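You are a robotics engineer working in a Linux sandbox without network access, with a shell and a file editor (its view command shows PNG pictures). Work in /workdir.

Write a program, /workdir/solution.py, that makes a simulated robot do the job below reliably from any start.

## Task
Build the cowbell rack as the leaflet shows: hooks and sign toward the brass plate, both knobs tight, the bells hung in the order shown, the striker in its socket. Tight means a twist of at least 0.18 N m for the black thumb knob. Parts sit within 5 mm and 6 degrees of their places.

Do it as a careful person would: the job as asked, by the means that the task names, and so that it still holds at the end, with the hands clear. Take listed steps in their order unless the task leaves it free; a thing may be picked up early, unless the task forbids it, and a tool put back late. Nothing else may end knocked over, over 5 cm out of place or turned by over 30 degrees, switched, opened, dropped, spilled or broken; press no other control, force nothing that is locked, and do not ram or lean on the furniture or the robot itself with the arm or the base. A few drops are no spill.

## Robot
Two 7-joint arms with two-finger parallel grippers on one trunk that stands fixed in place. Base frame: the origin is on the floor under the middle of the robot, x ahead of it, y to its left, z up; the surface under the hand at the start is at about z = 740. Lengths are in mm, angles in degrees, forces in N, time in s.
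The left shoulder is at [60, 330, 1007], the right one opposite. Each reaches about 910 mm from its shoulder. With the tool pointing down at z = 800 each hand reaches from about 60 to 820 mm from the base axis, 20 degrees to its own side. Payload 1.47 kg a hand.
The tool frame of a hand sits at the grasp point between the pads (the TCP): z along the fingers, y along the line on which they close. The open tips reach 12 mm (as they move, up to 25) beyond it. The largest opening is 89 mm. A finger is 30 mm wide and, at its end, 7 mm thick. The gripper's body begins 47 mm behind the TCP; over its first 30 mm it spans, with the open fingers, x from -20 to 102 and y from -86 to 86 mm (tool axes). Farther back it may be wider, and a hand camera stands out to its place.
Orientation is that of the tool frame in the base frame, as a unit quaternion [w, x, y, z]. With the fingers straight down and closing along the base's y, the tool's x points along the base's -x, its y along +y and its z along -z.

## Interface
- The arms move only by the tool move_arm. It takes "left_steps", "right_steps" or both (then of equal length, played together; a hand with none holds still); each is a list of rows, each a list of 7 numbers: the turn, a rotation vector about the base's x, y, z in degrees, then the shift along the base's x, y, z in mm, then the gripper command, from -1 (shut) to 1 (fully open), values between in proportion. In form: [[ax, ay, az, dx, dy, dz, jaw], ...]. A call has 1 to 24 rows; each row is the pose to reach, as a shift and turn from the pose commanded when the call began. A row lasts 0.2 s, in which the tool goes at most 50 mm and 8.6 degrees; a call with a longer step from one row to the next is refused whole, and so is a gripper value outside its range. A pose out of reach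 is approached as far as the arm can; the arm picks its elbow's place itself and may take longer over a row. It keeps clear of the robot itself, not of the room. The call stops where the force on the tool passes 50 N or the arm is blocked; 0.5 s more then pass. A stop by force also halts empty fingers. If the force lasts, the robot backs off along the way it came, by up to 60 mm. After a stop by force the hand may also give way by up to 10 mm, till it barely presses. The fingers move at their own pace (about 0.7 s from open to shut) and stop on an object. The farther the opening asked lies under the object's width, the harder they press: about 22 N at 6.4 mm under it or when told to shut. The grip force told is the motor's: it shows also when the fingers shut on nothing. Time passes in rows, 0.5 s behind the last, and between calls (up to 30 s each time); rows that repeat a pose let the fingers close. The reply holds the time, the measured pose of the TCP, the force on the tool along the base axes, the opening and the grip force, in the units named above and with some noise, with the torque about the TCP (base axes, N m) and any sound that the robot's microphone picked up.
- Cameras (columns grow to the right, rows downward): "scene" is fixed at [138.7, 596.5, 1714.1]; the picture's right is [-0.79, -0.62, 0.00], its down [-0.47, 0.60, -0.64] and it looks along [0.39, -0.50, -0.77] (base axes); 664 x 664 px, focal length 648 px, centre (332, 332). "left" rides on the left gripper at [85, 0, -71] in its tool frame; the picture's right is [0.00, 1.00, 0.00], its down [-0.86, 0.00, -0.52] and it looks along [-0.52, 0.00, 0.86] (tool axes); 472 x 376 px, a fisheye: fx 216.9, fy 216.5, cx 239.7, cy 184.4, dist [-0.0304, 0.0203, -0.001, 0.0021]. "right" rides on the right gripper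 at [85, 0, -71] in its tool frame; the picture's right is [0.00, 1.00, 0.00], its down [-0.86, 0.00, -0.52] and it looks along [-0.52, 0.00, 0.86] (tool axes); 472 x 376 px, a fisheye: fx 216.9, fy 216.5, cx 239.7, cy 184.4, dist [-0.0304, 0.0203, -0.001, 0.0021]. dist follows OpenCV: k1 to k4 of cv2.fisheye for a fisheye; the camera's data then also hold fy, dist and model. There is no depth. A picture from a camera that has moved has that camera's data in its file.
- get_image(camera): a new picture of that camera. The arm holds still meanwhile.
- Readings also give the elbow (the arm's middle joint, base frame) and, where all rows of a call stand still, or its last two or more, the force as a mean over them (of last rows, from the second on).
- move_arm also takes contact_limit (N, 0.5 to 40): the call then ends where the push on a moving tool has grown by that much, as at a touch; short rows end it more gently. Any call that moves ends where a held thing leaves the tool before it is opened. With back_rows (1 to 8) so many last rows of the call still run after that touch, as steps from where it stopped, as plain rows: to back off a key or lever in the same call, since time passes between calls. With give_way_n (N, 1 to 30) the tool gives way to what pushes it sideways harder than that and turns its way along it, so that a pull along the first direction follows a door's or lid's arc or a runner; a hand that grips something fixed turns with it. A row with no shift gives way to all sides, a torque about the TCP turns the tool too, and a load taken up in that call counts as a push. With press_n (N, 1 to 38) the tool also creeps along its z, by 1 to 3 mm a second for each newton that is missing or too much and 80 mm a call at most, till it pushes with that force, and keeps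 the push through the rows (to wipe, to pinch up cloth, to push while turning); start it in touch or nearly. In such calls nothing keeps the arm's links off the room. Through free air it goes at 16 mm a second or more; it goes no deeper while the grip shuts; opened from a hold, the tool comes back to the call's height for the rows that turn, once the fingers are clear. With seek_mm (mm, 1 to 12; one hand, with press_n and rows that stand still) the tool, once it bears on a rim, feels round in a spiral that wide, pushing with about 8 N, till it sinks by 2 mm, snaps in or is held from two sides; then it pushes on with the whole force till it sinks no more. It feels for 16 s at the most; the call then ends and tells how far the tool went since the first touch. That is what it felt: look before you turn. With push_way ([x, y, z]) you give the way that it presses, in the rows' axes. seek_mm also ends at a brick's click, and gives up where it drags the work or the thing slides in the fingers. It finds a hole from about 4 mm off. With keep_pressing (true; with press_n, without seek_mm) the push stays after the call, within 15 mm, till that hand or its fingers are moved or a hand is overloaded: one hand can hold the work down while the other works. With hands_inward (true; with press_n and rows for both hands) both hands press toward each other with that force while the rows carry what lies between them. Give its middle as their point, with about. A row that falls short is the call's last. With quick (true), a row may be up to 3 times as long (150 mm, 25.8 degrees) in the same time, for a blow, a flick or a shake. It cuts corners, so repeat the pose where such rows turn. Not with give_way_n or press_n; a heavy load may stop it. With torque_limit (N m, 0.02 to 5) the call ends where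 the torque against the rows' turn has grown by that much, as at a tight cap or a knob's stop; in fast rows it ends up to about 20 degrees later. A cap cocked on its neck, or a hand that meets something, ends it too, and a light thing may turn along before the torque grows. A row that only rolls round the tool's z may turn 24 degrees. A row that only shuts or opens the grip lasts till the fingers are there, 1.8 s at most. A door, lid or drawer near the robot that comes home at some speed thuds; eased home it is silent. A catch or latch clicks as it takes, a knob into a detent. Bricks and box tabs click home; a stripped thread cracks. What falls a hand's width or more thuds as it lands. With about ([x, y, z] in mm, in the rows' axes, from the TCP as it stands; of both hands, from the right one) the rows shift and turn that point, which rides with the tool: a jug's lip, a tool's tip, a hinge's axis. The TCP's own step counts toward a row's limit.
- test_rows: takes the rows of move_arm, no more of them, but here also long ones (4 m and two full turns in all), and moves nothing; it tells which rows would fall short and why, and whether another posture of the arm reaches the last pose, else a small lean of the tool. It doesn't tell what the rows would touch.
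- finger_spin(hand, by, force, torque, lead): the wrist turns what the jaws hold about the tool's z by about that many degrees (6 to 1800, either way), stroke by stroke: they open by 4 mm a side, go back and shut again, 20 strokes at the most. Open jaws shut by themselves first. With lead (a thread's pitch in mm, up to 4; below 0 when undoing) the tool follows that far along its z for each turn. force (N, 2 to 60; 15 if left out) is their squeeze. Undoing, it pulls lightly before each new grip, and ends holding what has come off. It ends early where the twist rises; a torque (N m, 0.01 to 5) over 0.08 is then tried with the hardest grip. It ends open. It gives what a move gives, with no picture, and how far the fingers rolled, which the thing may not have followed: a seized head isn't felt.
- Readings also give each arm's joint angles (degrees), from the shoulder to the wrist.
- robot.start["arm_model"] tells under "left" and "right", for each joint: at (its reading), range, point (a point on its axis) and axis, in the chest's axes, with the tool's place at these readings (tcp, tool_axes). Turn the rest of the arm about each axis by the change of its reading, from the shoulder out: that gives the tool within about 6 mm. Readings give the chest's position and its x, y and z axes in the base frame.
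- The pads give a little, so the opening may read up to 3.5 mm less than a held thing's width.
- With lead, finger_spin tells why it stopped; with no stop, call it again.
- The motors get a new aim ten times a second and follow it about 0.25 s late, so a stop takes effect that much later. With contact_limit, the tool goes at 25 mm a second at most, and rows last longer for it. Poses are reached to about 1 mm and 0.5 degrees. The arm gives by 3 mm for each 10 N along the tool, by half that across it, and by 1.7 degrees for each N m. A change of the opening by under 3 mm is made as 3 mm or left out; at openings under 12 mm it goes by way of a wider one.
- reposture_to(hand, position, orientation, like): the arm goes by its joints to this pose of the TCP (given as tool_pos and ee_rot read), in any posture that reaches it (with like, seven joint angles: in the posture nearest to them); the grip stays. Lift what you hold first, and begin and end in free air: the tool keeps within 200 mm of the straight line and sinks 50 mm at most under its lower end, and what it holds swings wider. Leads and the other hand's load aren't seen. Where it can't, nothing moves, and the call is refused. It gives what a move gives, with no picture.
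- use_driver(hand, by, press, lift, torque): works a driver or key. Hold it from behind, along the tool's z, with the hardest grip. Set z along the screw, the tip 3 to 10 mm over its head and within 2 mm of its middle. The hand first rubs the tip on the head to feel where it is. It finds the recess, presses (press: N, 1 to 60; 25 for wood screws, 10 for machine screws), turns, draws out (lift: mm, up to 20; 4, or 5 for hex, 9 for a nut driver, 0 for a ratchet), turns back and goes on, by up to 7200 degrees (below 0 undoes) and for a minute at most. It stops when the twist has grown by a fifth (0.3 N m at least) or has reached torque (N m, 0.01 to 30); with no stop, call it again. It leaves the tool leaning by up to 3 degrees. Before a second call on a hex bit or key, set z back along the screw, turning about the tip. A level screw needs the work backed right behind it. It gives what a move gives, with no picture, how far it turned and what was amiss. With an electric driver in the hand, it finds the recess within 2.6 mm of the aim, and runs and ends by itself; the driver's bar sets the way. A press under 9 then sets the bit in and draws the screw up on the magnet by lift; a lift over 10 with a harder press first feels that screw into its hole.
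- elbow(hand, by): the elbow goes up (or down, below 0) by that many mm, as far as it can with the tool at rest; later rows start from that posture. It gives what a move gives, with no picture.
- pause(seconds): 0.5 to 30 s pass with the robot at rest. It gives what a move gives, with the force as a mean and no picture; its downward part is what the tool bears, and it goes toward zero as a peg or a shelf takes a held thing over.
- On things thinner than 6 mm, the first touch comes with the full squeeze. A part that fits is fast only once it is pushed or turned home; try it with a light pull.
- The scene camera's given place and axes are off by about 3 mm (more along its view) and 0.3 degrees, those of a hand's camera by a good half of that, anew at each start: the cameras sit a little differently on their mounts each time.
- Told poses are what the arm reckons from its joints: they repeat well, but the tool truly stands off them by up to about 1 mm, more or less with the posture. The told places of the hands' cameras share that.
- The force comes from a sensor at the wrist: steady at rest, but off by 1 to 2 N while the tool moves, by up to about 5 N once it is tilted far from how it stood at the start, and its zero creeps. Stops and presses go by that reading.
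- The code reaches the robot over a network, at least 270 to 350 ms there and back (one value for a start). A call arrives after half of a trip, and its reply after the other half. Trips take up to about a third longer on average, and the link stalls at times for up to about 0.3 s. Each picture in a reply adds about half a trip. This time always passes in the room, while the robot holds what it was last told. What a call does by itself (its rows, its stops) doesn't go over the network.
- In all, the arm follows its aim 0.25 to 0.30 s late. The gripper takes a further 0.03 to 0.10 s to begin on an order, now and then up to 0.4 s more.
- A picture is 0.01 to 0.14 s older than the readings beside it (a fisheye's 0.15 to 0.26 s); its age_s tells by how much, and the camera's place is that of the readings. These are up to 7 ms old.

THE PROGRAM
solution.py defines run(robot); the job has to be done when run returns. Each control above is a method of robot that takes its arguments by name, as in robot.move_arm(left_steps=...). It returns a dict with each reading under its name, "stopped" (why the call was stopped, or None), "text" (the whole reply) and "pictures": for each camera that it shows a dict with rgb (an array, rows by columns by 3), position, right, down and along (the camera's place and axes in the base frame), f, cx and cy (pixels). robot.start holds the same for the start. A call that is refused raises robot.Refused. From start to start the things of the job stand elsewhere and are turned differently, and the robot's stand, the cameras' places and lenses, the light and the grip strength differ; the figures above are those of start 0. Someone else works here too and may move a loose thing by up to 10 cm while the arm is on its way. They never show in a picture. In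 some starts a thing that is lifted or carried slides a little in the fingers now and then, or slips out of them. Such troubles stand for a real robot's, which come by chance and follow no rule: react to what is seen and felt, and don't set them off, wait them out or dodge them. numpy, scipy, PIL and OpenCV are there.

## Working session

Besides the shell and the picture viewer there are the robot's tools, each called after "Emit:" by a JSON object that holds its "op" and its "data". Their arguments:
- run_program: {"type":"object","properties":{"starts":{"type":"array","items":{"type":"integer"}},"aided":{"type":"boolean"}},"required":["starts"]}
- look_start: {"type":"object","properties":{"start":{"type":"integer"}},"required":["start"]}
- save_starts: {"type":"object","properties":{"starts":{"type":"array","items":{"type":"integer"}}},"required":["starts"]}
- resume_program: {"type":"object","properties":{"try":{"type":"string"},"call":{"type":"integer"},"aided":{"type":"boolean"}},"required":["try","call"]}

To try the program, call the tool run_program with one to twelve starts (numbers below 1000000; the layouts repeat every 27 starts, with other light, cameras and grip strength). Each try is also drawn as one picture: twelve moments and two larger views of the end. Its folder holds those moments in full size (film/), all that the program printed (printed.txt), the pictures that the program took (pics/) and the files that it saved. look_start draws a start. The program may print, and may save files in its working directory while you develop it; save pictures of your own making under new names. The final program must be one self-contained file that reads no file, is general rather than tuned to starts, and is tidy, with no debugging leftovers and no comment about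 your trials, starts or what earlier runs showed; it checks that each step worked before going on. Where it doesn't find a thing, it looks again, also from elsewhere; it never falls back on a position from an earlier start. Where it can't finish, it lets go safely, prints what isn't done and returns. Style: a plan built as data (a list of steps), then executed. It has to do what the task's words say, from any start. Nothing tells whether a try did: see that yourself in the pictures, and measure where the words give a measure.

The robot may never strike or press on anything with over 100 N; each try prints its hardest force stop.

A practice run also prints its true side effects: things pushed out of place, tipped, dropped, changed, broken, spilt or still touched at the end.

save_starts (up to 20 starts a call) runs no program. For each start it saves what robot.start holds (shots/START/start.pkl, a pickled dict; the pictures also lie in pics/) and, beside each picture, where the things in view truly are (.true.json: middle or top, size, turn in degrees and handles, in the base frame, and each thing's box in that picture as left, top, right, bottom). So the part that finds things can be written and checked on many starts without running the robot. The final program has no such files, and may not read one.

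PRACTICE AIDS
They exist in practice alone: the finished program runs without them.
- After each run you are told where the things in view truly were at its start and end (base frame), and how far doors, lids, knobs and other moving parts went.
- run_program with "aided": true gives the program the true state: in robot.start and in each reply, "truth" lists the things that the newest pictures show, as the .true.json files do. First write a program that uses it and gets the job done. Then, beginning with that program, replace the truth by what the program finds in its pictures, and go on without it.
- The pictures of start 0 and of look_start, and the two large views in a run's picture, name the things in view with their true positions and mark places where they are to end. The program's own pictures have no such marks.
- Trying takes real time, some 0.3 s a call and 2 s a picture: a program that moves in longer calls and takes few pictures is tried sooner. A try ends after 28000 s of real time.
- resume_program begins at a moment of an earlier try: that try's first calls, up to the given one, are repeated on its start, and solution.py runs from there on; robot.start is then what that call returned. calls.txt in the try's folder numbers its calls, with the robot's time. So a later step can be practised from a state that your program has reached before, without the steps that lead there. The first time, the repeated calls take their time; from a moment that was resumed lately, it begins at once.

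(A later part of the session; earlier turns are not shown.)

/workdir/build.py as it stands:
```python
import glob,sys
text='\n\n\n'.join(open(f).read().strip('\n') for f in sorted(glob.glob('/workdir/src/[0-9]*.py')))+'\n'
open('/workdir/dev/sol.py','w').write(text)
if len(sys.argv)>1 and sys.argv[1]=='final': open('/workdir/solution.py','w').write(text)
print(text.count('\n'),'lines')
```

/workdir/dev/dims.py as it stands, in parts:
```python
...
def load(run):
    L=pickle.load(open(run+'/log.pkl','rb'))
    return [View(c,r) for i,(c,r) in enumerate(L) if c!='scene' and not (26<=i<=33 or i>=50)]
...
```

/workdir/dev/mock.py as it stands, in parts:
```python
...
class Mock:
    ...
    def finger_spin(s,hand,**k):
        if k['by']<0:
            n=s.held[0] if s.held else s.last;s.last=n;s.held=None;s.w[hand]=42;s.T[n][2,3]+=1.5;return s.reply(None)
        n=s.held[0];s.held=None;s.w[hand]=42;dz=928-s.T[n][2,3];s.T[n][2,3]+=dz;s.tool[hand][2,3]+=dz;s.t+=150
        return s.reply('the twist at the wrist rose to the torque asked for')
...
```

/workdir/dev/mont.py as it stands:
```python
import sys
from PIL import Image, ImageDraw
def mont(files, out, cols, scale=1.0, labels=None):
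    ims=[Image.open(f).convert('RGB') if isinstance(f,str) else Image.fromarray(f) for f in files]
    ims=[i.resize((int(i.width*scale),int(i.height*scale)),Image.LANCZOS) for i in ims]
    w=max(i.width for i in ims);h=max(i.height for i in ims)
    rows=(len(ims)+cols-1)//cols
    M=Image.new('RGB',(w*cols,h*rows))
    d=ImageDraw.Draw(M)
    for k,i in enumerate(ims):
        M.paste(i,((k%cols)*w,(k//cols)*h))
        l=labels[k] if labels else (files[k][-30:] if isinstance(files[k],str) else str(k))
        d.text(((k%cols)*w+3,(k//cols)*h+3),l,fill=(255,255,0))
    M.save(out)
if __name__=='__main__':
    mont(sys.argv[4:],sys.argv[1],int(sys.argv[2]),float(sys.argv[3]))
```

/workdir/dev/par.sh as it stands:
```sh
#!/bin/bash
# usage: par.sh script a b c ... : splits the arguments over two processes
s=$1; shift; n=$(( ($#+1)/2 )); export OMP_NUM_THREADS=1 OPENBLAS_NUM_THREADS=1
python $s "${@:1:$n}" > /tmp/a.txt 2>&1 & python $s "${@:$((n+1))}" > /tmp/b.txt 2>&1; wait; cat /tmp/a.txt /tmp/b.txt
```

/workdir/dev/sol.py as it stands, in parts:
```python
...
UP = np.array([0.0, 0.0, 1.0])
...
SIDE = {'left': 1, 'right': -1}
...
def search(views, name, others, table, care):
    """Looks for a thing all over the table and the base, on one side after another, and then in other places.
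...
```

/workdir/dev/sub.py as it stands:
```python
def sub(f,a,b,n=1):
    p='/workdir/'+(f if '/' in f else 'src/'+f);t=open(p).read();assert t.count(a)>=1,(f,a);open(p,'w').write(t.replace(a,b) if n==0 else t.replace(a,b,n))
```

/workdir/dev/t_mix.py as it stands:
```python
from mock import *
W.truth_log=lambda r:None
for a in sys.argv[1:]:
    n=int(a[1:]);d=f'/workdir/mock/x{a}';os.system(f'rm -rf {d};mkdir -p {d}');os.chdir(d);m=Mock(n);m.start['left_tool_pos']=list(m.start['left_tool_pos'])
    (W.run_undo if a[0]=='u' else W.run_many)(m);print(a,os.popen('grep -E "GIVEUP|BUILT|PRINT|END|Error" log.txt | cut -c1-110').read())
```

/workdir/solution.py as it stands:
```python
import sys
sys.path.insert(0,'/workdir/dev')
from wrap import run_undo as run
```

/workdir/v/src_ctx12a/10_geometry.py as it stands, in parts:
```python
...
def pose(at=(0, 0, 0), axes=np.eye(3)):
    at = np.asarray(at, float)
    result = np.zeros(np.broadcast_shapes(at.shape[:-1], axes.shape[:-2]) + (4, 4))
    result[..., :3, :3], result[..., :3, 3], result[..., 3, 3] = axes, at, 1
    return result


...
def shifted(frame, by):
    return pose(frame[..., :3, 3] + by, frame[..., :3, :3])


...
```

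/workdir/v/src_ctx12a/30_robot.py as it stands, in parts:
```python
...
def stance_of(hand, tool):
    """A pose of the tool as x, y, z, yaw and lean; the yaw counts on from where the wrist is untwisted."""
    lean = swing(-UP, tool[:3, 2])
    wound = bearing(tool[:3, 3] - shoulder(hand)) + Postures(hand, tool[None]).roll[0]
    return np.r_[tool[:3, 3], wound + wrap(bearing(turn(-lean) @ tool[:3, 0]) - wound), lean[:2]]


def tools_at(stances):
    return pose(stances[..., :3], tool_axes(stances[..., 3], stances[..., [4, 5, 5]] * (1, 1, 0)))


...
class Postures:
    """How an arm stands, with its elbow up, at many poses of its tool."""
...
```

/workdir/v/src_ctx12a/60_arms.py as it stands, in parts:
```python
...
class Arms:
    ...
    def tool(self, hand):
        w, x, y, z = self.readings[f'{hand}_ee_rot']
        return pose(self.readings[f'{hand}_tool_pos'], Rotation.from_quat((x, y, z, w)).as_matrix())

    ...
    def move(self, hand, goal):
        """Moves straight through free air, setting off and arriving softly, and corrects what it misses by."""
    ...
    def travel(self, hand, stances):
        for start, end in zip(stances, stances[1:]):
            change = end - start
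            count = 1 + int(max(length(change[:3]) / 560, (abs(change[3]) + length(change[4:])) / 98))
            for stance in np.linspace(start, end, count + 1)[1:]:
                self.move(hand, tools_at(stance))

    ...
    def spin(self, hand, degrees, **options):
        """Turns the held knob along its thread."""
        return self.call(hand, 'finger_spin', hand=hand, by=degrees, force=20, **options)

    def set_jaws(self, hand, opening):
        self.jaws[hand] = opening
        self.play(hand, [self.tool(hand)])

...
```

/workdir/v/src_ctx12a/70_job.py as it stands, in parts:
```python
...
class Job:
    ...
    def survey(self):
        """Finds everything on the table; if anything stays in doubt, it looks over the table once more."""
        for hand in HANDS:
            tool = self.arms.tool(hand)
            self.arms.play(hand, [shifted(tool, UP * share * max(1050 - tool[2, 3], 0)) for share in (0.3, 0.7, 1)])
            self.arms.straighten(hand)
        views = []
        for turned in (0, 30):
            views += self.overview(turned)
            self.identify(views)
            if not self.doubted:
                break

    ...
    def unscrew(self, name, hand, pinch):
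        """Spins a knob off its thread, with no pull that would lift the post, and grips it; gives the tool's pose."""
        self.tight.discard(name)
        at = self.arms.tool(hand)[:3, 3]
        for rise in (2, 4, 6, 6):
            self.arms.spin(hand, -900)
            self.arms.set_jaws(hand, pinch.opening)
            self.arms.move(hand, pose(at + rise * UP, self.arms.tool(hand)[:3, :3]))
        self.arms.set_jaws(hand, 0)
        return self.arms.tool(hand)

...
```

Emit:
{"op": "run_program", "data": {"starts": [130,132,141], "aided": true}}

```text
start 130: the program ran to its end; ended at 1130 s after 299 calls; force stops 0; side effects: none; picture: runs/028_start130/film.png
truly, at the start (base frame, mm): slate rack base middle [684.0, 71.0, 765.0], turned -91.0 degrees; oak post middle [716.0, 349.0, 840.0], turned -99.0 degrees; oak post middle [835.0, 331.0, 840.0], turned -99.0 degrees; hook beam middle [527.0, -22.0, 753.0], turned -81.0 degrees; supper sign middle [635.0, 418.0, 765.0], turned 8.0 degrees; red cowbell middle [515.0, -304.0, 782.0], turned 30.0 degrees; yellow cowbell middle [641.0, -347.0, 778.0], turned -101.0 degrees; green cowbell middle [740.0, -268.0, 776.0], turned -100.0 degrees; white cowbell middle [656.0, -208.0, 773.0], turned 41.0 degrees; bell striker middle [776.0, 340.0, 805.0], turned -99.0 degrees; black thumb knob middle [492.0, 475.0, 751.0], turned -116.0 degrees; black thumb knob middle [532.0, 258.0, 751.0], turned 177.0 degrees
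truly, at the end (base frame, mm): slate rack base middle [667.0, 69.0, 765.0], turned -97.0 degrees; oak post middle [709.0, 234.0, 848.0], turned -96.0 degrees; oak post middle [670.0, -100.0, 848.0], turned -97.0 degrees; hook beam middle [668.0, 68.0, 923.0], turned -97.0 degrees; supper sign middle [635.0, 418.0, 765.0], turned 8.0 degrees; red cowbell middle [515.0, -304.0, 782.0], turned 30.0 degrees; yellow cowbell middle [641.0, -347.0, 778.0], turned -101.0 degrees; green cowbell middle [740.0, -268.0, 776.0], turned -100.0 degrees; white cowbell middle [642.0, -237.0, 773.0], turned 90.0 degrees; bell striker middle [775.0, 340.0, 805.0], turned -99.0 degrees; black thumb knob middle [492.0, 475.0, 751.0], turned -116.0 degrees; black thumb knob middle [623.0, 493.0, 751.0], turned -4.0 degrees

start 132: the program ran to its end; ended at 1055 s after 279 calls; force stops 0; side effects: none; picture: runs/028_start132/film.png
truly, at the start (base frame, mm): slate rack base middle [691.0, 43.0, 765.0], turned -94.0 degrees; oak post middle [557.0, 330.0, 840.0], turned -84.0 degrees; oak post middle [676.0, 342.0, 840.0], turned -84.0 degrees; hook beam middle [536.0, 29.0, 753.0], turned -91.0 degrees; supper sign middle [759.0, 426.0, 765.0], turned -3.0 degrees; red cowbell middle [663.0, -272.0, 782.0], turned -30.0 degrees; yellow cowbell middle [542.0, -237.0, 778.0], turned 170.0 degrees; green cowbell middle [795.0, -285.0, 776.0], turned 79.0 degrees; white cowbell middle [654.0, -357.0, 773.0], turned 135.0 degrees; bell striker middle [617.0, 336.0, 805.0], turned -84.0 degrees; black thumb knob middle [477.0, 326.0, 751.0], turned -22.0 degrees; black thumb knob middle [465.0, 100.0, 751.0], turned 108.0 degrees; wooden parts holder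 middle [617.0, 336.0, 760.0], turned 6.0 degrees
truly, at the end (base frame, mm): slate rack base middle [673.0, 44.0, 765.0], turned -94.0 degrees; oak post middle [683.0, -126.0, 848.0], turned -4.0 degrees; oak post middle [708.0, 210.0, 848.0], turned -94.0 degrees; hook beam middle [675.0, 43.0, 923.0], turned -94.0 degrees; supper sign middle [759.0, 426.0, 765.0], turned -3.0 degrees; red cowbell middle [663.0, -272.0, 782.0], turned -30.0 degrees; yellow cowbell middle [542.0, -237.0, 778.0], turned 170.0 degrees; green cowbell middle [795.0, -285.0, 776.0], turned 79.0 degrees; white cowbell middle [656.0, -378.0, 773.0], turned 90.0 degrees; bell striker middle [616.0, 336.0, 805.0], turned -84.0 degrees; black thumb knob middle [616.0, 442.0, 751.0], turned 150.0 degrees; black thumb knob middle [465.0, 100.0, 751.0], turned 108.0 degrees; wooden parts holder middle [616.0, 336.0, 760.0], turned 6.0 degrees

start 141: the program ran to its end; ended at 804 s after 174 calls; force stops 0; side effects: rk knob1 is still touched; picture: runs/028_start141/film.png
truly, at the start (base frame, mm): slate rack base middle [587.0, 128.0, 765.0], turned -88.0 degrees; oak post middle [489.0, 383.0, 840.0], turned -86.0 degrees; oak post middle [609.0, 392.0, 840.0], turned -86.0 degrees; hook beam middle [398.0, 54.0, 753.0], turned -87.0 degrees; supper sign middle [585.0, 496.0, 765.0], turned -40.0 degrees; red cowbell middle [533.0, -205.0, 782.0], turned -32.0 degrees; yellow cowbell middle [392.0, -189.0, 778.0], turned -137.0 degrees; green cowbell middle [434.0, -343.0, 776.0], turned -50.0 degrees; white cowbell middle [680.0, -176.0, 773.0], turned 97.0 degrees; bell striker middle [549.0, 388.0, 805.0], turned -86.0 degrees; black thumb knob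 middle [708.0, 123.0, 751.0], turned 129.0 degrees; black thumb knob middle [413.0, 419.0, 751.0], turned 21.0 degrees; wooden parts holder middle [549.0, 388.0, 760.0], turned 4.0 degrees
truly, at the end (base frame, mm): slate rack base middle [587.0, 128.0, 765.0], turned -88.0 degrees; oak post middle [605.0, 296.0, 849.0], turned -88.0 degrees; oak post middle [614.0, -39.0, 848.0], turned -88.0 degrees; hook beam middle [588.0, 128.0, 924.0], turned -88.0 degrees; supper sign middle [585.0, 496.0, 765.0], turned -40.0 degrees; red cowbell middle [533.0, -205.0, 782.0], turned -32.0 degrees; yellow cowbell middle [392.0, -189.0, 778.0], turned -137.0 degrees; green cowbell middle [434.0, -343.0, 776.0], turned -50.0 degrees; white cowbell middle [680.0, -176.0, 773.0], turned 97.0 degrees; bell striker middle [549.0, 388.0, 805.0], turned -86.0 degrees; black thumb knob middle [491.0, 378.0, 970.0], turned 52.0 degrees; wooden parts holder middle [549.0, 388.0, 760.0], turned 4.0 degrees
CRASH
```

```bash
cd /workdir; grep -n "finger_spin\|TROUBLE\|STEP\|ASIDE\|PRINT" runs/028_start141/log.txt | cut -c1-260; tail -32 runs/028_start141/log.txt | cut -c1-220
```

```text
19:[28 262s] STEP first post
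33:[52 413s] STEP second post
45:[75 537s] STEP beam
61:[101 690s] STEP first knob
70:[117 1036s]     finger_spin left {'by': 1080, 'force': 20, 'lead': 1.0, 'torque': 0.25} [605.4 295.7 957.9] F [0.0, -0.5, -0.1] T [0.08, 0.01, 0.0] w 42.0   {'fingers rolled': 1050.0, 'strokes': 7}
71:[118 1257s]     finger_spin left {'by': 1080, 'force': 20, 'lead': 1.0, 'torque': 0.25} [605.  295.  954.6] F [-0.1, -0.5, -0.2] T [0.07, -0.01, 0.0] w 42.0   {'fingers rolled': 900.0, 'strokes': 6}
72:[119 1375s]     finger_spin left {'by': 1080, 'force': 20, 'lead': 1.0, 'torque': 0.25} [605.2 295.9 953.8] F [0.0, -0.4, 0.0] T [0.06, 0.01, -0.01] w 41.6 the twist at the wrist rose to the torque asked for  {'fingers rolled': 208.0, 'strokes': 4}
77:[126 1406s] ASIDE first knob
82:[134 1694s]     finger_spin left {'by': -900, 'force': 20} [605.2 295.7 958.1] F [0.3, -0.7, -0.3] T [0.1, 0.05, -0.01] w 41.6   {'fingers rolled': -900.0, 'strokes': 8}
83:[137 1962s]     finger_spin left {'by': -900, 'force': 20} [604.6 295.5 960.1] F [0.1, -0.9, 0.1] T [0.13, 0.03, -0.02] w 41.6   {'fingers rolled': -900.0, 'strokes': 6}
84:[140 2331s]     finger_spin left {'by': -900, 'force': 20} [604.9 294.5 963. ] F [0.1, -1.1, -0.2] T [0.15, 0.03, -0.01] w 41.6   {'fingers rolled': -900.0, 'strokes': 6}
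85:[143 2521s]     finger_spin left {'by': -900, 'force': 20} [604.6 294.  962.1] F [0.0, -0.8, -0.1] T [0.11, 0.02, -0.01] w 41.6   {'fingers rolled': -900.0, 'strokes': 6}
88:[152 2565s] TROUBLE the left arm fell short [(array([ 513.6,  380.8, 1024. ]), [-151.0, -106.2, 25.6, 95.1, 89.1, 150.9, 175.1], 27.6)] t: 762.0 left_tool_pos: [513.6, 380.8, 1024.0] left_ee_rot: [-0.029, -0.488, 0.866, 0.107] left_wrist_force: [0.0, -0.9, 
89:[152 2565s] PRINT Setback: the left arm fell short
90:[152 2565s] ASIDE first knob
92:[155 2588s] TROUBLE the left arm fell short [(array([ 509.9,  380.6, 1015.1]), [-150.5, -107.5, 26.1, 95.7, 88.0, 150.9, 175.3], 27.6)] t: 768.5 left_tool_pos: [509.9, 380.6, 1015.1] left_ee_rot: [-0.036, -0.494, 0.861, 0.114] left_wrist_force: [0.1, -0.8, 
93:[155 2588s] PRINT Setback: the left arm fell short
94:[155 2588s] ASIDE first knob
96:[158 2615s] TROUBLE the left arm fell short [(array([ 505.7,  380.6, 1004.5]), [-155.0, -110.9, 21.0, 96.1, 91.2, 155.7, 175.1], 27.6)] t: 774.2 left_tool_pos: [505.7, 380.6, 1004.5] left_ee_rot: [-0.049, -0.501, 0.855, 0.124] left_wrist_force: [0.0, -0.9, 
97:[158 2615s] PRINT Setback: the left arm fell short
98:[158 2615s] ASIDE first knob
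100:[161 2642s] TROUBLE the left arm fell short [(array([503.2, 377.7, 999.9]), [-151.5, -110.7, 24.5, 96.8, 88.0, 152.9, 175.5], 27.6)] t: 780.2 left_tool_pos: [503.2, 377.7, 999.9] left_ee_rot: [-0.049, -0.505, 0.852, 0.128] left_wrist_force: [0.2, -1.0, 0.0
101:[161 2642s] PRINT Setback: the left arm fell short
102:[161 2642s] ASIDE first knob
104:[164 2663s] TROUBLE the left arm fell short [(array([501. , 379.2, 996.6]), [-152.4, -111.5, 23.8, 97.1, 88.5, 154.0, 175.4], 27.6)] t: 786.0 left_tool_pos: [501.0, 379.2, 996.6] left_ee_rot: [-0.054, -0.508, 0.85, 0.128] left_wrist_force: [0.3, -1.0, -0.1
105:[164 2663s] PRINT Setback: the left arm fell short
106:[164 2663s] ASIDE first knob
108:[167 2686s] TROUBLE the left arm fell short [(array([497.9, 374.4, 991.4]), [-151.7, -112.4, 23.9, 97.7, 87.8, 154.3, 175.1], 27.6)] t: 791.9 left_tool_pos: [497.9, 374.4, 991.4] left_ee_rot: [-0.058, -0.507, 0.85, 0.132] left_wrist_force: [0.1, -1.0, -0.1
109:[167 2686s] PRINT Setback: the left arm fell short
110:[167 2686s] ASIDE first knob
112:[170 2705s] TROUBLE the left arm fell short [(array([495. , 375. , 986.4]), [-152.6, -113.6, 22.9, 97.6, 87.7, 155.3, 175.3], 27.6)] t: 798.2 left_tool_pos: [495.0, 375.0, 986.4] left_ee_rot: [-0.065, -0.513, 0.844, 0.139] left_wrist_force: [0.1, -1.0, 0.1
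113:[170 2705s] PRINT Setback: the left arm fell short
114:[170 2705s] ASIDE first knob
116:[173 2728s] TROUBLE the left arm fell short [(array([495. , 375. , 986.4]), [-152.6, -113.6, 22.9, 97.6, 87.7, 155.3, 175.3], 27.6)] t: 804.2 left_tool_pos: [495.0, 375.0, 986.4] left_ee_rot: [-0.065, -0.513, 0.844, 0.139] left_wrist_force: [0.2, -1.0, 0.0
117:[173 2728s] PRINT Setback: the left arm fell short
    ~~~~~~~~~~~~^^^^^^^^^^^^^^^^^^^^^^^^^^^^^^^^^^^^^^^^^^^^^^^^^^^^^^
  File "/workdir/dev/sol.py", line 1909, in persist
    if work():
       ~~~~^^
  File "/workdir/dev/sol.py", line 2037, in <lambda>
    self.persist(lambda: self.move_aside(name, self.shadow()) or True)
                         ~~~~~~~~~~~~~~~^^^^^^^^^^^^^^^^^^^^^
  File "/workdir/dev/wrap.py", line 30, in g
    r=f(*a,**k)
  File "/workdir/dev/sol.py", line 2010, in move_aside
    while not self.bring(name, targets):
              ~~~~~~~~~~^^^^^^^^^^^^^^^
  File "/workdir/dev/sol.py", line 1933, in bring
    return self.put(targets, step)
           ~~~~~~~~^^^^^^^^^^^^^^^
  File "/workdir/dev/sol.py", line 1810, in put
    self.go(hand, shifted(leg.end, way[-1]) @ self.hold.grasp.frame)
    ~~~~~~~^^^^^^^^^^^^^^^^^^^^^^^^^^^^^^^^^^^^^^^^^^^^^^^^^^^^^^^^^
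  File "/workdir/dev/sol.py", line 1561, in go
    self.travel(hand, goal, opening)
    ~~~~~~~~~~~^^^^^^^^^^^^^^^^^^^^^
  File "/workdir/dev/sol.py", line 1573, in travel
    self.arms.travel(hand, self.scene.route(hand, self.arms.tool(hand), goal, width, self.hold))
    ~~~~~~~~~~~~~~~~^^^^^^^^^^^^^^^^^^^^^^^^^^^^^^^^^^^^^^^^^^^^^^^^^^^^^^^^^^^^^^^^^^^^^^^^^^^^
  File "/workdir/dev/sol.py", line 1487, in travel
    self.move(hand, tools_at(stance))
    ~~~~~~~~~^^^^^^^^^^^^^^^^^^^^^^^^
  File "/workdir/dev/sol.py", line 1480, in move
    raise Trouble(f'the {hand} arm fell short')
sol.Trouble: the left arm fell short

[173 2728s] END {'beam', 'first post', 'second post'} t 804.2
```

```bash
cd /workdir; for s in 130 132; do echo == $s; grep -n "finger_spin\|TROUBLE\|STEP\|ASIDE\|PRINT" runs/028_start$s/log.txt | cut -c1-230; done
```

```text
== 130
20:[28 250s] ASIDE beam
27:[39 341s] TROUBLE a part slipped out of the right hand [(array([549.8, -19.4, 798.8]), [14.3, 34.6, 21.0, 100.4, -16.1, 48.0, -55.6], 0.0)] 
28:[39 341s] PRINT Setback: a part slipped out of the right hand
31:[45 388s] ASIDE beam
47:[77 623s] STEP first post
61:[101 807s] STEP second post
73:[124 982s] STEP beam
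99:[173 1284s] STEP first knob
108:[190 1591s]     finger_spin left {'by': 1080, 'force': 20, 'lead': 1.0, 'torque': 0.25} [709.  233.4 959.3] F [0.1, -0.3, 0.1] T [0.04, 0.02, 0.0] w 42.0   {'fingers rolled': 1070.0, 'strokes': 7}
109:[191 1776s]     finger_spin left {'by': 1080, 'force': 20, 'lead': 1.0, 'torque': 0.25} [710.2 232.5 956.5] F [-0.1, -0.3, 0.2] T [0.03, -0.01, 0.01] w 42.0   {'fingers rolled': 900.0, 'strokes': 6}
110:[192 1966s]     finger_spin left {'by': 1080, 'force': 20, 'lead': 1.0, 'torque': 0.25} [710.  233.1 957. ] F [-0.3, -0.5, 0.1] T [0.07, -0.05, 0.01] w 41.5 the twist at the wrist rose to the torque asked for  {'fingers rolled
115:[199 2137s] ASIDE first knob
120:[206 2436s]     finger_spin left {'by': -900, 'force': 20} [708.5 232.8 956.7] F [-0.4, -0.1, -0.2] T [0.02, -0.05, 0.01] w 41.5   {'fingers rolled': -880.0, 'strokes': 8}
121:[209 2646s]     finger_spin left {'by': -900, 'force': 20} [710.5 231.  960.7] F [-0.1, 0.0, 0.0] T [0.0, -0.01, 0.0] w 41.5   {'fingers rolled': -900.0, 'strokes': 6}
122:[212 2877s]     finger_spin left {'by': -900, 'force': 20} [709.3 232.5 961.9] F [-0.1, 0.3, -0.2] T [-0.05, -0.01, 0.0] w 41.5   {'fingers rolled': -900.0, 'strokes': 6}
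123:[215 3183s]     finger_spin left {'by': -900, 'force': 20} [708.9 233.6 961.9] F [-0.2, 0.1, -0.1] T [-0.01, -0.01, 0.0] w 41.5   {'fingers rolled': -900.0, 'strokes': 6}
129:[229 3292s] ASIDE beam
138:[247 3457s] ASIDE white bell
148:[265 3565s] STEP beam
== 132
36:[62 498s] STEP first post
49:[86 654s] STEP second post
61:[111 836s] STEP beam
77:[135 997s] STEP first knob
86:[152 1318s]     finger_spin left {'by': 1080, 'force': 20, 'lead': 1.0, 'torque': 0.25} [708.1 210.2 959.2] F [0.2, 0.3, 0.0] T [-0.04, 0.02, 0.01] w 41.6   {'fingers rolled': 1080.0, 'strokes': 7}
87:[153 1552s]     finger_spin left {'by': 1080, 'force': 20, 'lead': 1.0, 'torque': 0.25} [708.7 210.1 955.7] F [0.3, 0.2, 0.1] T [-0.02, 0.06, 0.01] w 41.6   {'fingers rolled': 890.0, 'strokes': 6}
88:[154 1656s]     finger_spin left {'by': 1080, 'force': 20, 'lead': 1.0, 'torque': 0.25} [708.5 209.9 955.6] F [0.3, 0.3, 0.0] T [-0.03, 0.05, 0.01] w 41.6 the twist at the wrist rose to the torque asked for  {'fingers rolled': 
93:[161 1689s] ASIDE first knob
98:[169 1795s]     finger_spin left {'by': -900, 'force': 20} [709.1 209.8 955.4] F [0.3, 0.1, 0.2] T [-0.01, 0.05, 0.0] w 42.2 it turns too hard, or the strokes slip, at about 0.48 N m  {'fingers rolled': -22.0, 'strokes': 3}
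99:[172 2269s]     finger_spin left {'by': -900, 'force': 20} [708.5 208.9 960.2] F [0.3, 0.2, 0.2] T [-0.03, 0.06, 0.0] w 41.6   {'fingers rolled': -900.0, 'strokes': 7}
100:[175 2456s]     finger_spin left {'by': -900, 'force': 20} [706.9 207.4 962.8] F [0.7, 0.1, -0.1] T [0.0, 0.1, 0.0] w 41.6   {'fingers rolled': -900.0, 'strokes': 7}
101:[178 2671s]     finger_spin left {'by': -900, 'force': 20} [707.2 206.4 963.9] F [0.5, 0.2, 0.0] T [-0.02, 0.09, 0.0] w 41.6   {'fingers rolled': -900.0, 'strokes': 7}
108:[194 2765s] ASIDE beam
117:[212 2915s] ASIDE white bell
124:[224 3004s] TROUBLE a part slipped out of the right hand [(array([ 657.2, -377.6,  838.1]), [-4.6, 32.4, 0.1, 94.1, -0.3, 53.4, -4.5], 0.0)] 
125:[224 3004s] PRINT Setback: a part slipped out of the right hand
128:[230 3071s] ASIDE white bell
138:[245 3220s] STEP beam
```

```bash
cd /workdir; cat src/30_robot.py | sed -n 1,134p | grep -n "def stance_of" -B2 -A75; ls runs/028_start141 | grep -v jpg; sed -n 113,155p runs/028_start141/calls.txt | cut -c1-200; sed -n 61,88p runs/028_start141/log.txt | grep -v track | cut -c1-250
```

```text
20-
21-
22:def stance_of(hand, tool):
23-    """A pose of the tool as x, y, z, yaw and lean; the yaw counts on from where the wrist is untwisted."""
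24-    lean = swing(-UP, tool[:3, 2])
25-    wound = bearing(tool[:3, 3] - shoulder(hand)) + Postures(hand, tool[None]).roll[0]
26-    return np.r_[tool[:3, 3], wound + wrap(bearing(turn(-lean) @ tool[:3, 0]) - wound), lean[:2]]
27-
28-
29-def tools_at(stances):
30-    return pose(stances[..., :3], tool_axes(stances[..., 3], stances[..., [4, 5, 5]] * (1, 1, 0)))
31-
32-
33-def backed(tools, by):
34-    """Poses of the tool, drawn back along the fingers."""
35-    return shifted(tools, -tools[..., :3, 2] * np.asarray(by)[..., None])
36-
37-
38-@lru_cache(maxsize=None)
39-def gripper(opening, shut=None):
40-    """The hand's shape in the tool's frame; with `shut`, all that its fingers sweep in closing to that width."""
41-    inner, outer, tip = (shut or opening) / 2, opening / 2, fingertip(shut or opening)
42-    spans = [((-24, 28), (-52, 52), (-78, -45)), ((-39, 39), (-52, 52), (-180, -78)),
43-             ((-59, -39), (-18, 18), (-124, -76)), ((70, 110), (-17, 17), (-102, -60)),
44-             ((39, 70), (-8, 8), (-128, -92))]
45-    for side in (-1, 1):
46-        spans += [((-15.5, 15.5), (side * inner, side * (outer + 12)), (tip - 40, tip)),
47-                  ((-15, 15), (side * inner, side * (outer + 30)), (tip - 54, tip - 40)),
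48-                  ((-15, 15), (side * inner, side * min(87, outer + 52)), (-82, tip - 54))]
49-    return Shape([box('black', np.ptp(x) / 2, np.ptp(y) / 2, *z, (np.mean(x), np.mean(y))) for x, y, z in spans])
50-
51-
52-@lru_cache(maxsize=None)
53-def fingers(opening):
54-    """The fingers' shape as their own camera sees them."""
55-    solids, inner, tip = [], opening / 2, fingertip(opening)
56-    for side in (-1, 1):
57-        solids += [box('black', 15, 5.5, tip - 42, tip, (0, side * (inner + 5))),
58-                   ('black', ring(15, 11, tip - 34, (0, side * (inner + 11))),
59-                    ring(16, 32, tip - 64, (0, side * (inner + 28))))]
60-    return Shape(solids)
61-
62-
63-class Postures:
64-    """How an arm stands, with its elbow up, at many poses of its tool."""
65-
66-    def __init__(self, hand, tools):
67-        self.tools, x, z = tools, tools[:, :3, 0], tools[:, :3, 2]
68-        back = tools[:, :3, 3] - WRIST_BACK * z - shoulder(hand)
69-        forearm = unit(unit(back * (1, 1, 0)) - 0.2 * UP)
70-        for _ in range(4):
71-            self.outward = unit(forearm - dot(forearm, z)[:, None] * z)
72-            wrist = back - WRIST_OFFSET * self.outward
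73-            span, level = length(wrist), unit(wrist * (1, 1, 0))
74-            bend = np.arccos(np.clip((span ** 2 + FOREARM ** 2 - UPPER_ARM ** 2) / (2 * span * FOREARM), -1, 1))
75-            slope = (np.arcsin(wrist[:, 2] / span) - bend)[:, None]
76-            forearm = level * np.cos(slope - np.radians(FOREARM_BEND)) + UP * np.sin(slope - np.radians(FOREARM_BEND))
77-        self.wrist, self.along = wrist + shoulder(hand), level * np.cos(slope) + UP * np.sin(slope)
78-        self.roll = np.degrees(np.arctan2(dot(np.cross(x, self.outward), z), dot(x, self.outward)))
79-        self.span, self.lean, self.pitch = span, angle_between(z, -UP), angle_between(forearm, z)
80-        self.nearness = length(wrist[:, :2])
81-
82-    def slack(self):
83-        """How far each posture is inside the arm's limits, in mm or degrees; below zero outside."""
84-        return np.min([STRETCH - self.span, self.nearness - 130, self.tools[:, 0, 3] - 240,
85-                       MOST_ROLL - abs(self.roll), self.pitch - 14, MOST_LEAN - self.lean], 0)
86-
87-    def strain(self):
88-        """What the postures cost: an upright tool and an arm that is neither stretched nor twisted are best."""
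89-        return (self.lean + 0.015 * self.lean ** 2 + 0.1 * abs(self.roll)
90-                + 0.7 * (self.span - 590).clip(0) + 4 * (30 - self.pitch).clip(0))
91-
92-    def boxes(self, shape, held=None):
93-        """The boxes of the wrist, the forearm, the hand's shape and a held thing's boxes, in the base frame."""
94-        z, across = self.tools[:, :3, 2], unit(np.cross(UP, self.along))
95-        wrist = pose(self.wrist + 38 * self.outward + 12 * z,
96-                     np.stack([self.outward, np.cross(z, self.outward), z], -1))
97-        forearm = pose(self.wrist - self.along * 160, np.stack([self.along, across, np.cross(self.along, across)], -1))
calls.txt
film
film.png
log.txt
pics
printed.txt
rec.stream
solution.py
113 300.3 s move_arm
114 300.6 s get_image
115 302.6 s move_arm
116 304.9 s move_arm
117 367.0 s finger_spin
118 427.1 s finger_spin
119 460.4 s finger_spin
120 461.9 s move_arm
121 463.3 s move_arm
122 463.7 s get_image
123 467.8 s move_arm
124 469.1 s move_arm
125 472.6 s move_arm
126 472.9 s get_image
127 473.9 s get_image
128 479.5 s move_arm
129 481.3 s move_arm
130 484.8 s move_arm
131 485.1 s get_image
132 487.0 s move_arm
133 490.1 s move_arm
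134 491.9 s move_arm
135 559.1 s finger_spin
136 560.4 s move_arm
137 561.7 s move_arm
138 621.1 s finger_spin
139 622.5 s move_arm
140 623.8 s move_arm
141 684.4 s finger_spin
142 685.9 s move_arm
143 687.1 s move_arm
144 747.1 s finger_spin
145 748.6 s move_arm
146 749.9 s move_arm
147 751.3 s move_arm
148 752.6 s move_arm
149 752.9 s get_image
150 753.7 s get_image
151 759.9 s move_arm
152 761.0 s move_arm
153 762.0 s move_arm
154 765.5 s move_arm
155 767.0 s move_arm
[101 690s] STEP first knob
[101 691s]  plan first knob  left pinch (0, 0, 9) from [412.  419.1 767.5  18.5  -0.    0. ] to [605.9 296.  955.5   1.4   0.    0. ] 
[108 740s]     move_arm left {'contact_limit': 5} [412.  418.9 767.2] F [-0.1, -0.5, 0.0] T [0.07, -0.01, 0.0] w 46.4   
[111 752s]   hold first knob | truth d[1.2 0.4 0.8] yaw 22.0 tilt 0 mount [ 0.5 -0.3 -0.1  1.4 -2.4  2.1]
[111 752s]  plan first knob held left pinch (0, 0, 9) from [411.7 418.5 797.8  18.8   0.    0. ] to [605.8 296.  955.6   1.4  -0.   -0. ] 
[114 776s]   hold first knob | truth d[1.4 0.3 0.3] yaw 4.0 tilt 0 beam | truth d[ 0.4  0.2 -0.5] yaw -89.0 tilt 0 mount [ 0.5 -0.3 -0.   1.4 -2.4  2.1]
[116 797s]     move_arm left {'contact_limit': 4} [605.7 295.7 961.3] F [0.0, -0.1, 0.2] T [0.06, 0.02, -0.01] w 28.1 stopped in row 7 (left hand): the force on the tool changed by as much as was asked; the commanded pose now lies on the row's line, 
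[117 1036s]     finger_spin left {'by': 1080, 'force': 20, 'lead': 1.0, 'torque': 0.25} [605.4 295.7 957.9] F [0.0, -0.5, -0.1] T [0.08, 0.01, 0.0] w 42.0   {'fingers rolled': 1050.0, 'strokes': 7}
[118 1257s]     finger_spin left {'by': 1080, 'force': 20, 'lead': 1.0, 'torque': 0.25} [605.  295.  954.6] F [-0.1, -0.5, -0.2] T [0.07, -0.01, 0.0] w 42.0   {'fingers rolled': 900.0, 'strokes': 6}
[119 1375s]     finger_spin left {'by': 1080, 'force': 20, 'lead': 1.0, 'torque': 0.25} [605.2 295.9 953.8] F [0.0, -0.4, 0.0] T [0.06, 0.01, -0.01] w 41.6 the twist at the wrist rose to the torque asked for  {'fingers rolled': 208.0, 'strokes': 4}
[122 1384s]  misfit first knob 0.00 [-168.    0.   18.] [ 0.  0. 90.]
[126 1404s]  misfit first knob 0.25 [-167.4    0.7   17.7] [ 0.1  0.2 89.7]
[126 1404s]   inspect first knob True 0.84 | truth d[0.2 0.1 0.3] yaw -5.0 tilt 0
[126 1406s] TRUTH [('slate rack base', [587.0, 128.0, 765.0], -88.0, 0), ('oak post', [605.0, 296.0, 848.0], -90.0, 0), ('oak post', [614.0, -39.0, 848.0], -88.0, 0), ('hook beam', [588.0, 128.0, 923.0], -88.0, 0), ('supper sign', [585.0, 496.0, 765.
[126 1406s] ASIDE first knob
[126 1408s]  plan first knob  left pinch (0, 0, 9) from [604.8 295.9 955.5   1.5  -0.    0. ] to [477.  487.  767.5  15.   -0.    0. ] 
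[132 1444s]     move_arm left {'contact_limit': 5} [604.8 296.3 955.1] F [0.0, -0.5, -0.2] T [0.07, 0.01, 0.0] w 46.4   
[134 1694s]     finger_spin left {'by': -900, 'force': 20} [605.2 295.7 958.1] F [0.3, -0.7, -0.3] T [0.1, 0.05, -0.01] w 41.6   {'fingers rolled': -900.0, 'strokes': 8}
[137 1962s]     finger_spin left {'by': -900, 'force': 20} [604.6 295.5 960.1] F [0.1, -0.9, 0.1] T [0.13, 0.03, -0.02] w 41.6   {'fingers rolled': -900.0, 'strokes': 6}
[140 2331s]     finger_spin left {'by': -900, 'force': 20} [604.9 294.5 963. ] F [0.1, -1.1, -0.2] T [0.15, 0.03, -0.01] w 41.6   {'fingers rolled': -900.0, 'strokes': 6}
[143 2521s]     finger_spin left {'by': -900, 'force': 20} [604.6 294.  962.1] F [0.0, -0.8, -0.1] T [0.11, 0.02, -0.01] w 41.6   {'fingers rolled': -900.0, 'strokes': 6}
[149 2540s]   hold first knob | truth d[0.6 0.3 0.2] yaw -8.0 tilt 0 mount [ 0.4 -0.3 -0.   1.4 -2.4  2.1]
[149 2542s]  plan first knob held left pinch (0, 0, 9) from [ 604.3  297.   986.4 -176.7   -0.9   -0.7] to [476.9 487.  767.6  15.   -0.    0. ] 
[152 2565s] TROUBLE the left arm fell short [(array([ 513.6,  380.8, 1024. ]), [-151.0, -106.2, 25.6, 95.1, 89.1, 150.9, 175.1], 27.6)] t: 762.0 left_tool_pos: [513.6, 380.8, 1024.0] left_ee_rot: [-0.029, -0.488, 0.866, 0.107] left_wrist_force: [0.0,
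```

```bash
cd /workdir; cat > dev/t_roll.py <<'EOF'
from data import *
import glob,re
out=[]
for d in sorted(glob.glob('/workdir/runs/02[0-8]_start*')):
    if not os.path.exists(d+'/log.txt') or not os.path.exists(d+'/rec.stream'): continue
    L=[(int(re.match(r'\[(\d+)',l)[1]),l.split()[3]) for l in open(d+'/log.txt') if 'finger_spin' in l and 'torque asked' in l]
    if not L: continue
    R=[]
    with open(d+'/rec.stream','rb') as f:
        while True:
            try: r=pickle.load(f);R.append((r['call'],r['hand'],r['tool']))
            except Exception: break
    for c,h in L:
        a=[r for r in R if r[0]<c and r[1]==h][-1];b=[r for r in R if r[0]>c and r[1]==h][:1]
        if b: out.append((round(Postures(h,a[2][None]).roll[0]),round(Postures(h,b[0][2][None]).roll[0])))
print(len(out),sorted(out,key=lambda x:x[1]))
EOF
python dev/t_roll.py; grep -c "fell short" runs/02[0-8]_start*/log.txt | grep -v ":0"; head -19 src/30_robot.py
```

```text
runs/020_start54/log.txt:1
runs/020_start64/log.txt:2
runs/026_start134/log.txt:2
runs/027_start141/log.txt:3
runs/028_start141/log.txt:18
# ---------------------------------------------------------------------------------------------------- robot model

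UPPER_ARM, FOREARM, FOREARM_BEND, WRIST_BACK, WRIST_OFFSET = 297.7, 351.2, 12.75, 247.0, 76.0
STRETCH, MOST_ROLL, MOST_LEAN, FULL_OPENING = 636.0, 150.0, 61.0, 88.9
CAMERA = pose((85, 0, -70.5), np.array([[0, -0.856, -0.517], [1, 0, 0], [0, -0.517, 0.856]]))


def shoulder(hand):
    return np.array([60.0, 330.0 * SIDE[hand], 1007.0])


def fingertip(opening):
    """How far the fingers reach beyond the TCP."""
    return 25 - 13 * (opening / FULL_OPENING) ** 2


def tool_axes(yaw, lean=(0, 0, 0)):
    """The fingers down and the camera's side toward the yaw, then leaned by a level rotation vector."""
    return turn(lean) @ turn(np.multiply.outer(yaw, UP)) @ np.diag([1.0, -1.0, -1.0])Traceback (most recent call last):
  File "/workdir/dev/t_roll.py", line 5, in <module>
    if not os.path.exists(d+'/log.txt') or not os.path.exists(d+'/rec.stream'): continue
           ^^
NameError: name 'os' is not defined. Did you forget to import 'os'?
```

```bash
cd /workdir; sed -i 's/import glob,re/import glob,re,os/' dev/t_roll.py; python dev/t_roll.py; grep "fell short" runs/020_start54/log.txt runs/020_start64/log.txt runs/026_start134/log.txt | cut -c1-200
```

```text
11 [(-5, -25), (2, -20), (5, -13), (6, -12), (6, -10), (6, -7), (4, -4), (-5, 38), (2, 40), (5, 42), (5, 44)]
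runs/020_start54/log.txt:[453 5604s] TROUBLE the left arm fell short [(array([602.5,  38.9, 910.4]), [18.6, 18.0, 15.3, 114.3, -66.3, 32.2, -86.4], 44.9)] t: 1382.7 left_tool_pos: [602.5, 38.9, 910.4]
runs/020_start64/log.txt:[373 4879s] TROUBLE the right arm fell short [(array([ 360.4, -227.7, 1001.1]), [-58.5, -94.1, 49.1, 145.6, 56.7, 94.9, -89.8], 30.0)] t: 1212.6 left_tool_pos: [330.2, 449.9, 
runs/020_start64/log.txt:[380 4943s] TROUBLE the right arm fell short [(array([ 360.4, -227.5, 1000.9]), [-58.3, -93.9, 49.2, 145.6, 56.6, 94.6, -89.4], 30.0)] t: 1231.7 left_tool_pos: [330.1, 449.9, 
runs/026_start134/log.txt:[740 8014s] TROUBLE the left arm fell short [(array([599.3, 378.5, 954.5]), [7.4, 11.9, -12.5, 105.7, -0.1, 59.2, 60.6], 27.5)] t: 2634.1 left_tool_pos: [599.3, 378.5, 954.5]
runs/026_start134/log.txt:[740 8014s] PRINT Setback: the left arm fell short
```

```bash
cd /workdir; cat > /tmp/e.py <<'EOF'
import sys; sys.path.insert(0,'dev')
from sub import sub
f='src/70_job.py'
sub(f,'''        at = self.arms.tool(hand)[:3, 3]
        for rise in (2, 4, 6, 6):
            self.arms.spin(hand, -900)
            self.arms.set_jaws(hand, pinch.opening)
            self.arms.move(hand, pose(at + rise * UP, self.arms.tool(hand)[:3, :3]))
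''','''        tool = self.arms.tool(hand)
        for rise in (2, 4, 6, 6):
            self.arms.spin(hand, -900)
            self.arms.set_jaws(hand, pinch.opening)
            self.arms.untwist(hand)
            self.arms.move(hand, shifted(tool, rise * UP))
''')
sub('src/60_arms.py','''    def set_jaws(self''','''    def untwist(self, hand):
        """Turns the upright tool on the spot until the wrist's last joint is in the middle of its range."""
        stance, twist = stance_of(hand, self.tool(hand)), SIDE[hand] * self.readings[f'{hand}_joint angles'][6]
        self.travel(hand, [stance, stance - (0, 0, 0, twist, 0, 0)])

    def set_jaws(self''')
EOF
python /tmp/e.py; python build.py; grep -n "joint" dev/mock.py | cut -c1-300; sed -n 1,48p dev/mock.py | cut -c1-240 | grep -n "def reply" -A8
```

```text
2178 lines
42:        for h in HANDS: r.update({h+'_tool_pos':s.tool[h][:3,3].tolist(),h+'_ee_rot':Rotation.from_matrix(s.tool[h][:3,:3]).as_quat(scalar_first=True).tolist(),h+'_grip_width':s.w[h],h+'_joint angles':[0]*7,h+'_wrist_force':[0,0,0],h+'_torque':[0,0,0]})
40:    def reply(s,stopped=None):
41-        r=dict(stopped=stopped,t=round(s.t))
42-        for h in HANDS: r.update({h+'_tool_pos':s.tool[h][:3,3].tolist(),h+'_ee_rot':Rotation.from_matrix(s.tool[h][:3,:3]).as_quat(scalar_first=True).tolist(),h+'_grip_width':s.w[h],h+'_joint angles':[0]*7,h+'_wrist_force':[0,0,0],h+'_torq
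43-        return r
44-    def get_image(s,camera):
45-        c=s.tool[camera]@CAMERA;u,_,v=np.linalg.svd(c[:3,:3]);c[:3,:3]=u@v
46-        im=render(c@s.mount[camera],[(KINDS[n].shape,f) for n,f in s.T.items()]+[(fingers(round(s.w[camera])),s.tool[camera])],s.tb)
47-        return dict(pictures={camera:dict(L0,rgb=im,position=c[:3,3],right=c[:3,0],down=c[:3,1],along=c[:3,2])},truth=[dict(name=n,centre=carry(f,KINDS[n].shape.middle),yaw=round(turn_of(f)[2]),tilt=0) for n,f in s.T.items()])
48-    def reposture_to(s,hand,**k): s.tool[hand]=PARK[hand].copy();return s.reply()
```

```bash
cd /workdir; sed -n 93,134p runs/027_start141/log.txt | grep "plan\|TROUBLE" | cut -c1-200; cat > /tmp/e.py <<'EOF'
import sys; sys.path.insert(0,'dev')
from sub import sub
sub('dev/mock.py',"h+'_joint angles':[0]*7","h+'_joint angles':[0]*6+[SIDE[h]*Postures(h,s.tool[h][None]).roll[0]]")
sub('dev/mock.py',"s.T[n][2,3]+=1.5;return","s.T[n][2,3]+=1.5;q=stance_of(hand,s.tool[hand]);q[3]+=168-Postures(hand,s.tool[hand][None]).roll[0];s.tool[hand]=tools_at(q);return")
EOF
python /tmp/e.py; dev/par.sh dev/t_mix.py u6 u18; grep -c MOCK mock/xu6/log.txt mock/xu18/log.txt; grep "plan first knob" mock/xu6/log.txt mock/xu18/log.txt | cut -c1-200
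```

```text
[146 2495s]  plan second knob  right pinch (0, 0, 9) from [613.9 -40.  955.5  31.7  -0.    0. ] to [ 622.  -258.   767.5   -0.     0.    -0. ] 
[169 3384s] TROUBLE the beam comes up with the second knob 3 [(array([ 614.6,  -42.8, 1015.3]), [3.3, 35.3, 38.3, 66.9, -21.1, 83.3, -165.4], 45.6)] 
[169 3388s]  plan second knob  right pinch (0, 0, 9) from [616.1 -44.7 978.   23.2   0.4  -1.2] to [ 622.  -258.   767.5   -0.     0.    -0. ] 
[177 3509s] TROUBLE the fingers missed the second knob [(array([ 618.2,  -47.4, 1016.3]), [21.0, 30.6, 9.1, 67.8, -5.2, 80.5, 6.5], 46.0)] 
[191 3684s]  plan second knob  right pinch (0, 0, 9) from [608.8 -51.3 955.5  46.7  -0.    0. ] to [ 622.  -258.   767.5   -0.     0.     0. ] 
[209 4446s] TROUBLE the beam comes up with the second knob 3 [(array([606.3, -56.9, 998.3]), [0.1, 31.5, 37.5, 75.3, -18.3, 78.4, -161.3], 45.6)] 
[209 4451s]  plan second knob  right pinch (0, 0, 9) from [609.7 -49.9 961.5  63.1   0.9  -0.6] to [411.9 -53.1 767.5  45.   -0.    0. ] 
[217 4520s]  plan second knob held right pinch (0, 0, 9) from [611.6 -49.6 992.   63.2   0.8  -0.6] to [ 629.1 -258.   767.3    0.     0.     0.1] 
[225 4591s]  plan first knob  left pinch (0, 0, 9) from [604.8 296.1 955.5   1.9  -0.    0. ] to [477.  487.  767.5  15.   -0.    0. ] 
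u6 [213 101s] END {'beam', 'first post', 'second post'} t 545

u18 [264 111s] END {'first post', 'beam', 'second post'} t 659

mock/xu6/log.txt:0
mock/xu18/log.txt:0
mock/xu6/log.txt:[94 75s]  plan first knob  left pinch (0, 0, 9) from [707.8 124.  767.5 -40.1  -0.    0. ] to [603.3 296.6 955.5   2.1  -0.    0. ] 
mock/xu6/log.txt:[102 76s]  plan first knob held left pinch (0, 0, 9) from [708.  123.9 797.5 -40.1   0.   -0. ] to [603.5 296.6 955.9   2.1   0.    0. ] 
mock/xu6/log.txt:[115 81s]  plan first knob  left pinch (0, 0, 9) from [603.9 296.8 955.4   2.2  -0.    0. ] to [477.  487.  767.5  15.   -0.    0. ] 
mock/xu6/log.txt:[145 85s]  plan first knob held left pinch (0, 0, 9) from [603.8 296.7 986.4   2.2  -0.    0. ] to [477.1 487.  767.8  15.   -0.    0. ] 
mock/xu18/log.txt:[120 83s]  plan first knob  left pinch (0, 0, 9) from [685.  400.9 767.5   1.5   0.   -0. ] to [452.  122.  767.5 -30.    0.    0. ] RELAY
mock/xu18/log.txt:[129 86s]  plan first knob held left pinch (0, 0, 9) from [684.3 401.  797.5   1.5   0.   -0. ] to [452.  122.  767.3 -30.   -0.   -0. ] RELAY
mock/xu18/log.txt:[137 88s]  plan first knob  right pinch (0, 0, 9) from [452.  122.  767.5  45.    0.   -0. ] to [ 639.4 -158.3  955.5   10.     0.     0. ] 
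mock/xu18/log.txt:[150 89s]  plan first knob held right pinch (0, 0, 9) from [452.6 121.7 797.5  45.    0.   -0. ] to [ 639.6 -158.3  955.8   10.    -0.     0. ] 
mock/xu18/log.txt:[164 93s]  plan first knob  right pinch (0, 0, 9) from [ 639.6 -158.4  955.6    9.9   -0.     0. ] to [ 447.  -128.   767.5   30.    -0.     0. ] 
mock/xu18/log.txt:[194 97s]  plan first knob held right pinch (0, 0, 9) from [ 639.4 -158.4  986.6    9.9   -0.     0. ] to [ 446.9 -128.1  768.1   30.    -0.     0. ] 
```

```bash
cd /workdir; cat > dev/t_q.py <<'EOF'
from data import *
with open('/workdir/runs/027_start141/rec.stream','rb') as f:
    while True:
        try: r=pickle.load(f)
        except Exception: break
        if 160<r['call']<170 or 203<r['call']<210: print(r['call'],r['hand'],round(Postures(r['hand'],r['tool'][None]).roll[0]))
EOF
python dev/t_q.py; dev/par.sh dev/mock.py 6 2 7 18; awk 'length>120' dev/sol.py | wc -l
python - <<'EOF'
import re,ast
s=open('/workdir/dev/sol.py').read();t=ast.parse(s)
names=set()
for n in ast.walk(t):
    if isinstance(n,(ast.FunctionDef,ast.ClassDef)): names.add(n.name)
    if isinstance(n,(ast.Import,ast.ImportFrom)): names|={(a.asname or a.name) for a in n.names}
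for n in t.body:
    if isinstance(n,ast.Assign): names|={x.id for g in n.targets for x in ast.walk(g) if isinstance(x,ast.Name)}
print([n for n in names if len(re.findall(r'\b'+re.escape(n)+r'\b',s))<2])
print([l for l in s.splitlines() if re.search(r'truth|open\(|pickle|start \d|trial|debug|TODO',l)])
EOF
```

```text
165 right 176
206 right 172
6 11 calls 286 sim 843 cpu 120 MB 285 {}
2 11 calls 334 sim 959 cpu 131 MB 325 {'RELAY': 4}
7 11 calls 401 sim 1072 cpu 154 MB 284 {'RELAY': 6, 'FIND': 1, 'stroke': 1, 'ASIDE': 1}
18 11 calls 382 sim 1035 cpu 153 MB 328 {'RELAY': 6, 'FIND': 1, 'stroke': 1}
0
['run', '__post_init__']
[]
```

```bash
cd /workdir; python build.py final; cp solution.py v/solution_batch029.py; cp -r src v/src_ctx12b; head -32 solution.py; python -c "import solution"
```

```text
2178 lines
"""Builds the cowbell rack.

Every part has a solid model. The hand cameras find the parts by colour and measure them by their edges; a planner
picks the hand, the grasp and the way; PLAN, near the end of the file, lists the steps. Lengths are in mm, angles
in degrees, and a pose is a 4 x 4 matrix.
"""
from contextlib import suppress
from dataclasses import dataclass, replace
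from functools import cached_property, lru_cache
from itertools import product

import cv2
import numpy as np
from scipy.sparse.csgraph import dijkstra
from scipy.spatial import ConvexHull
from scipy.spatial.transform import Rotation

TABLE = 740.0
UP = np.array([0.0, 0.0, 1.0])
HANDS = ('left', 'right')
SIDE = {'left': 1, 'right': -1}


class Trouble(Exception):
    """A step went wrong; it may work when tried again. `weight` tells how much that counts toward giving up."""

    def __init__(self, text, weight=1):
        super().__init__(text)
        self.weight = weight


# ---------------------------------------------------------------------------------------------------- geometry
```

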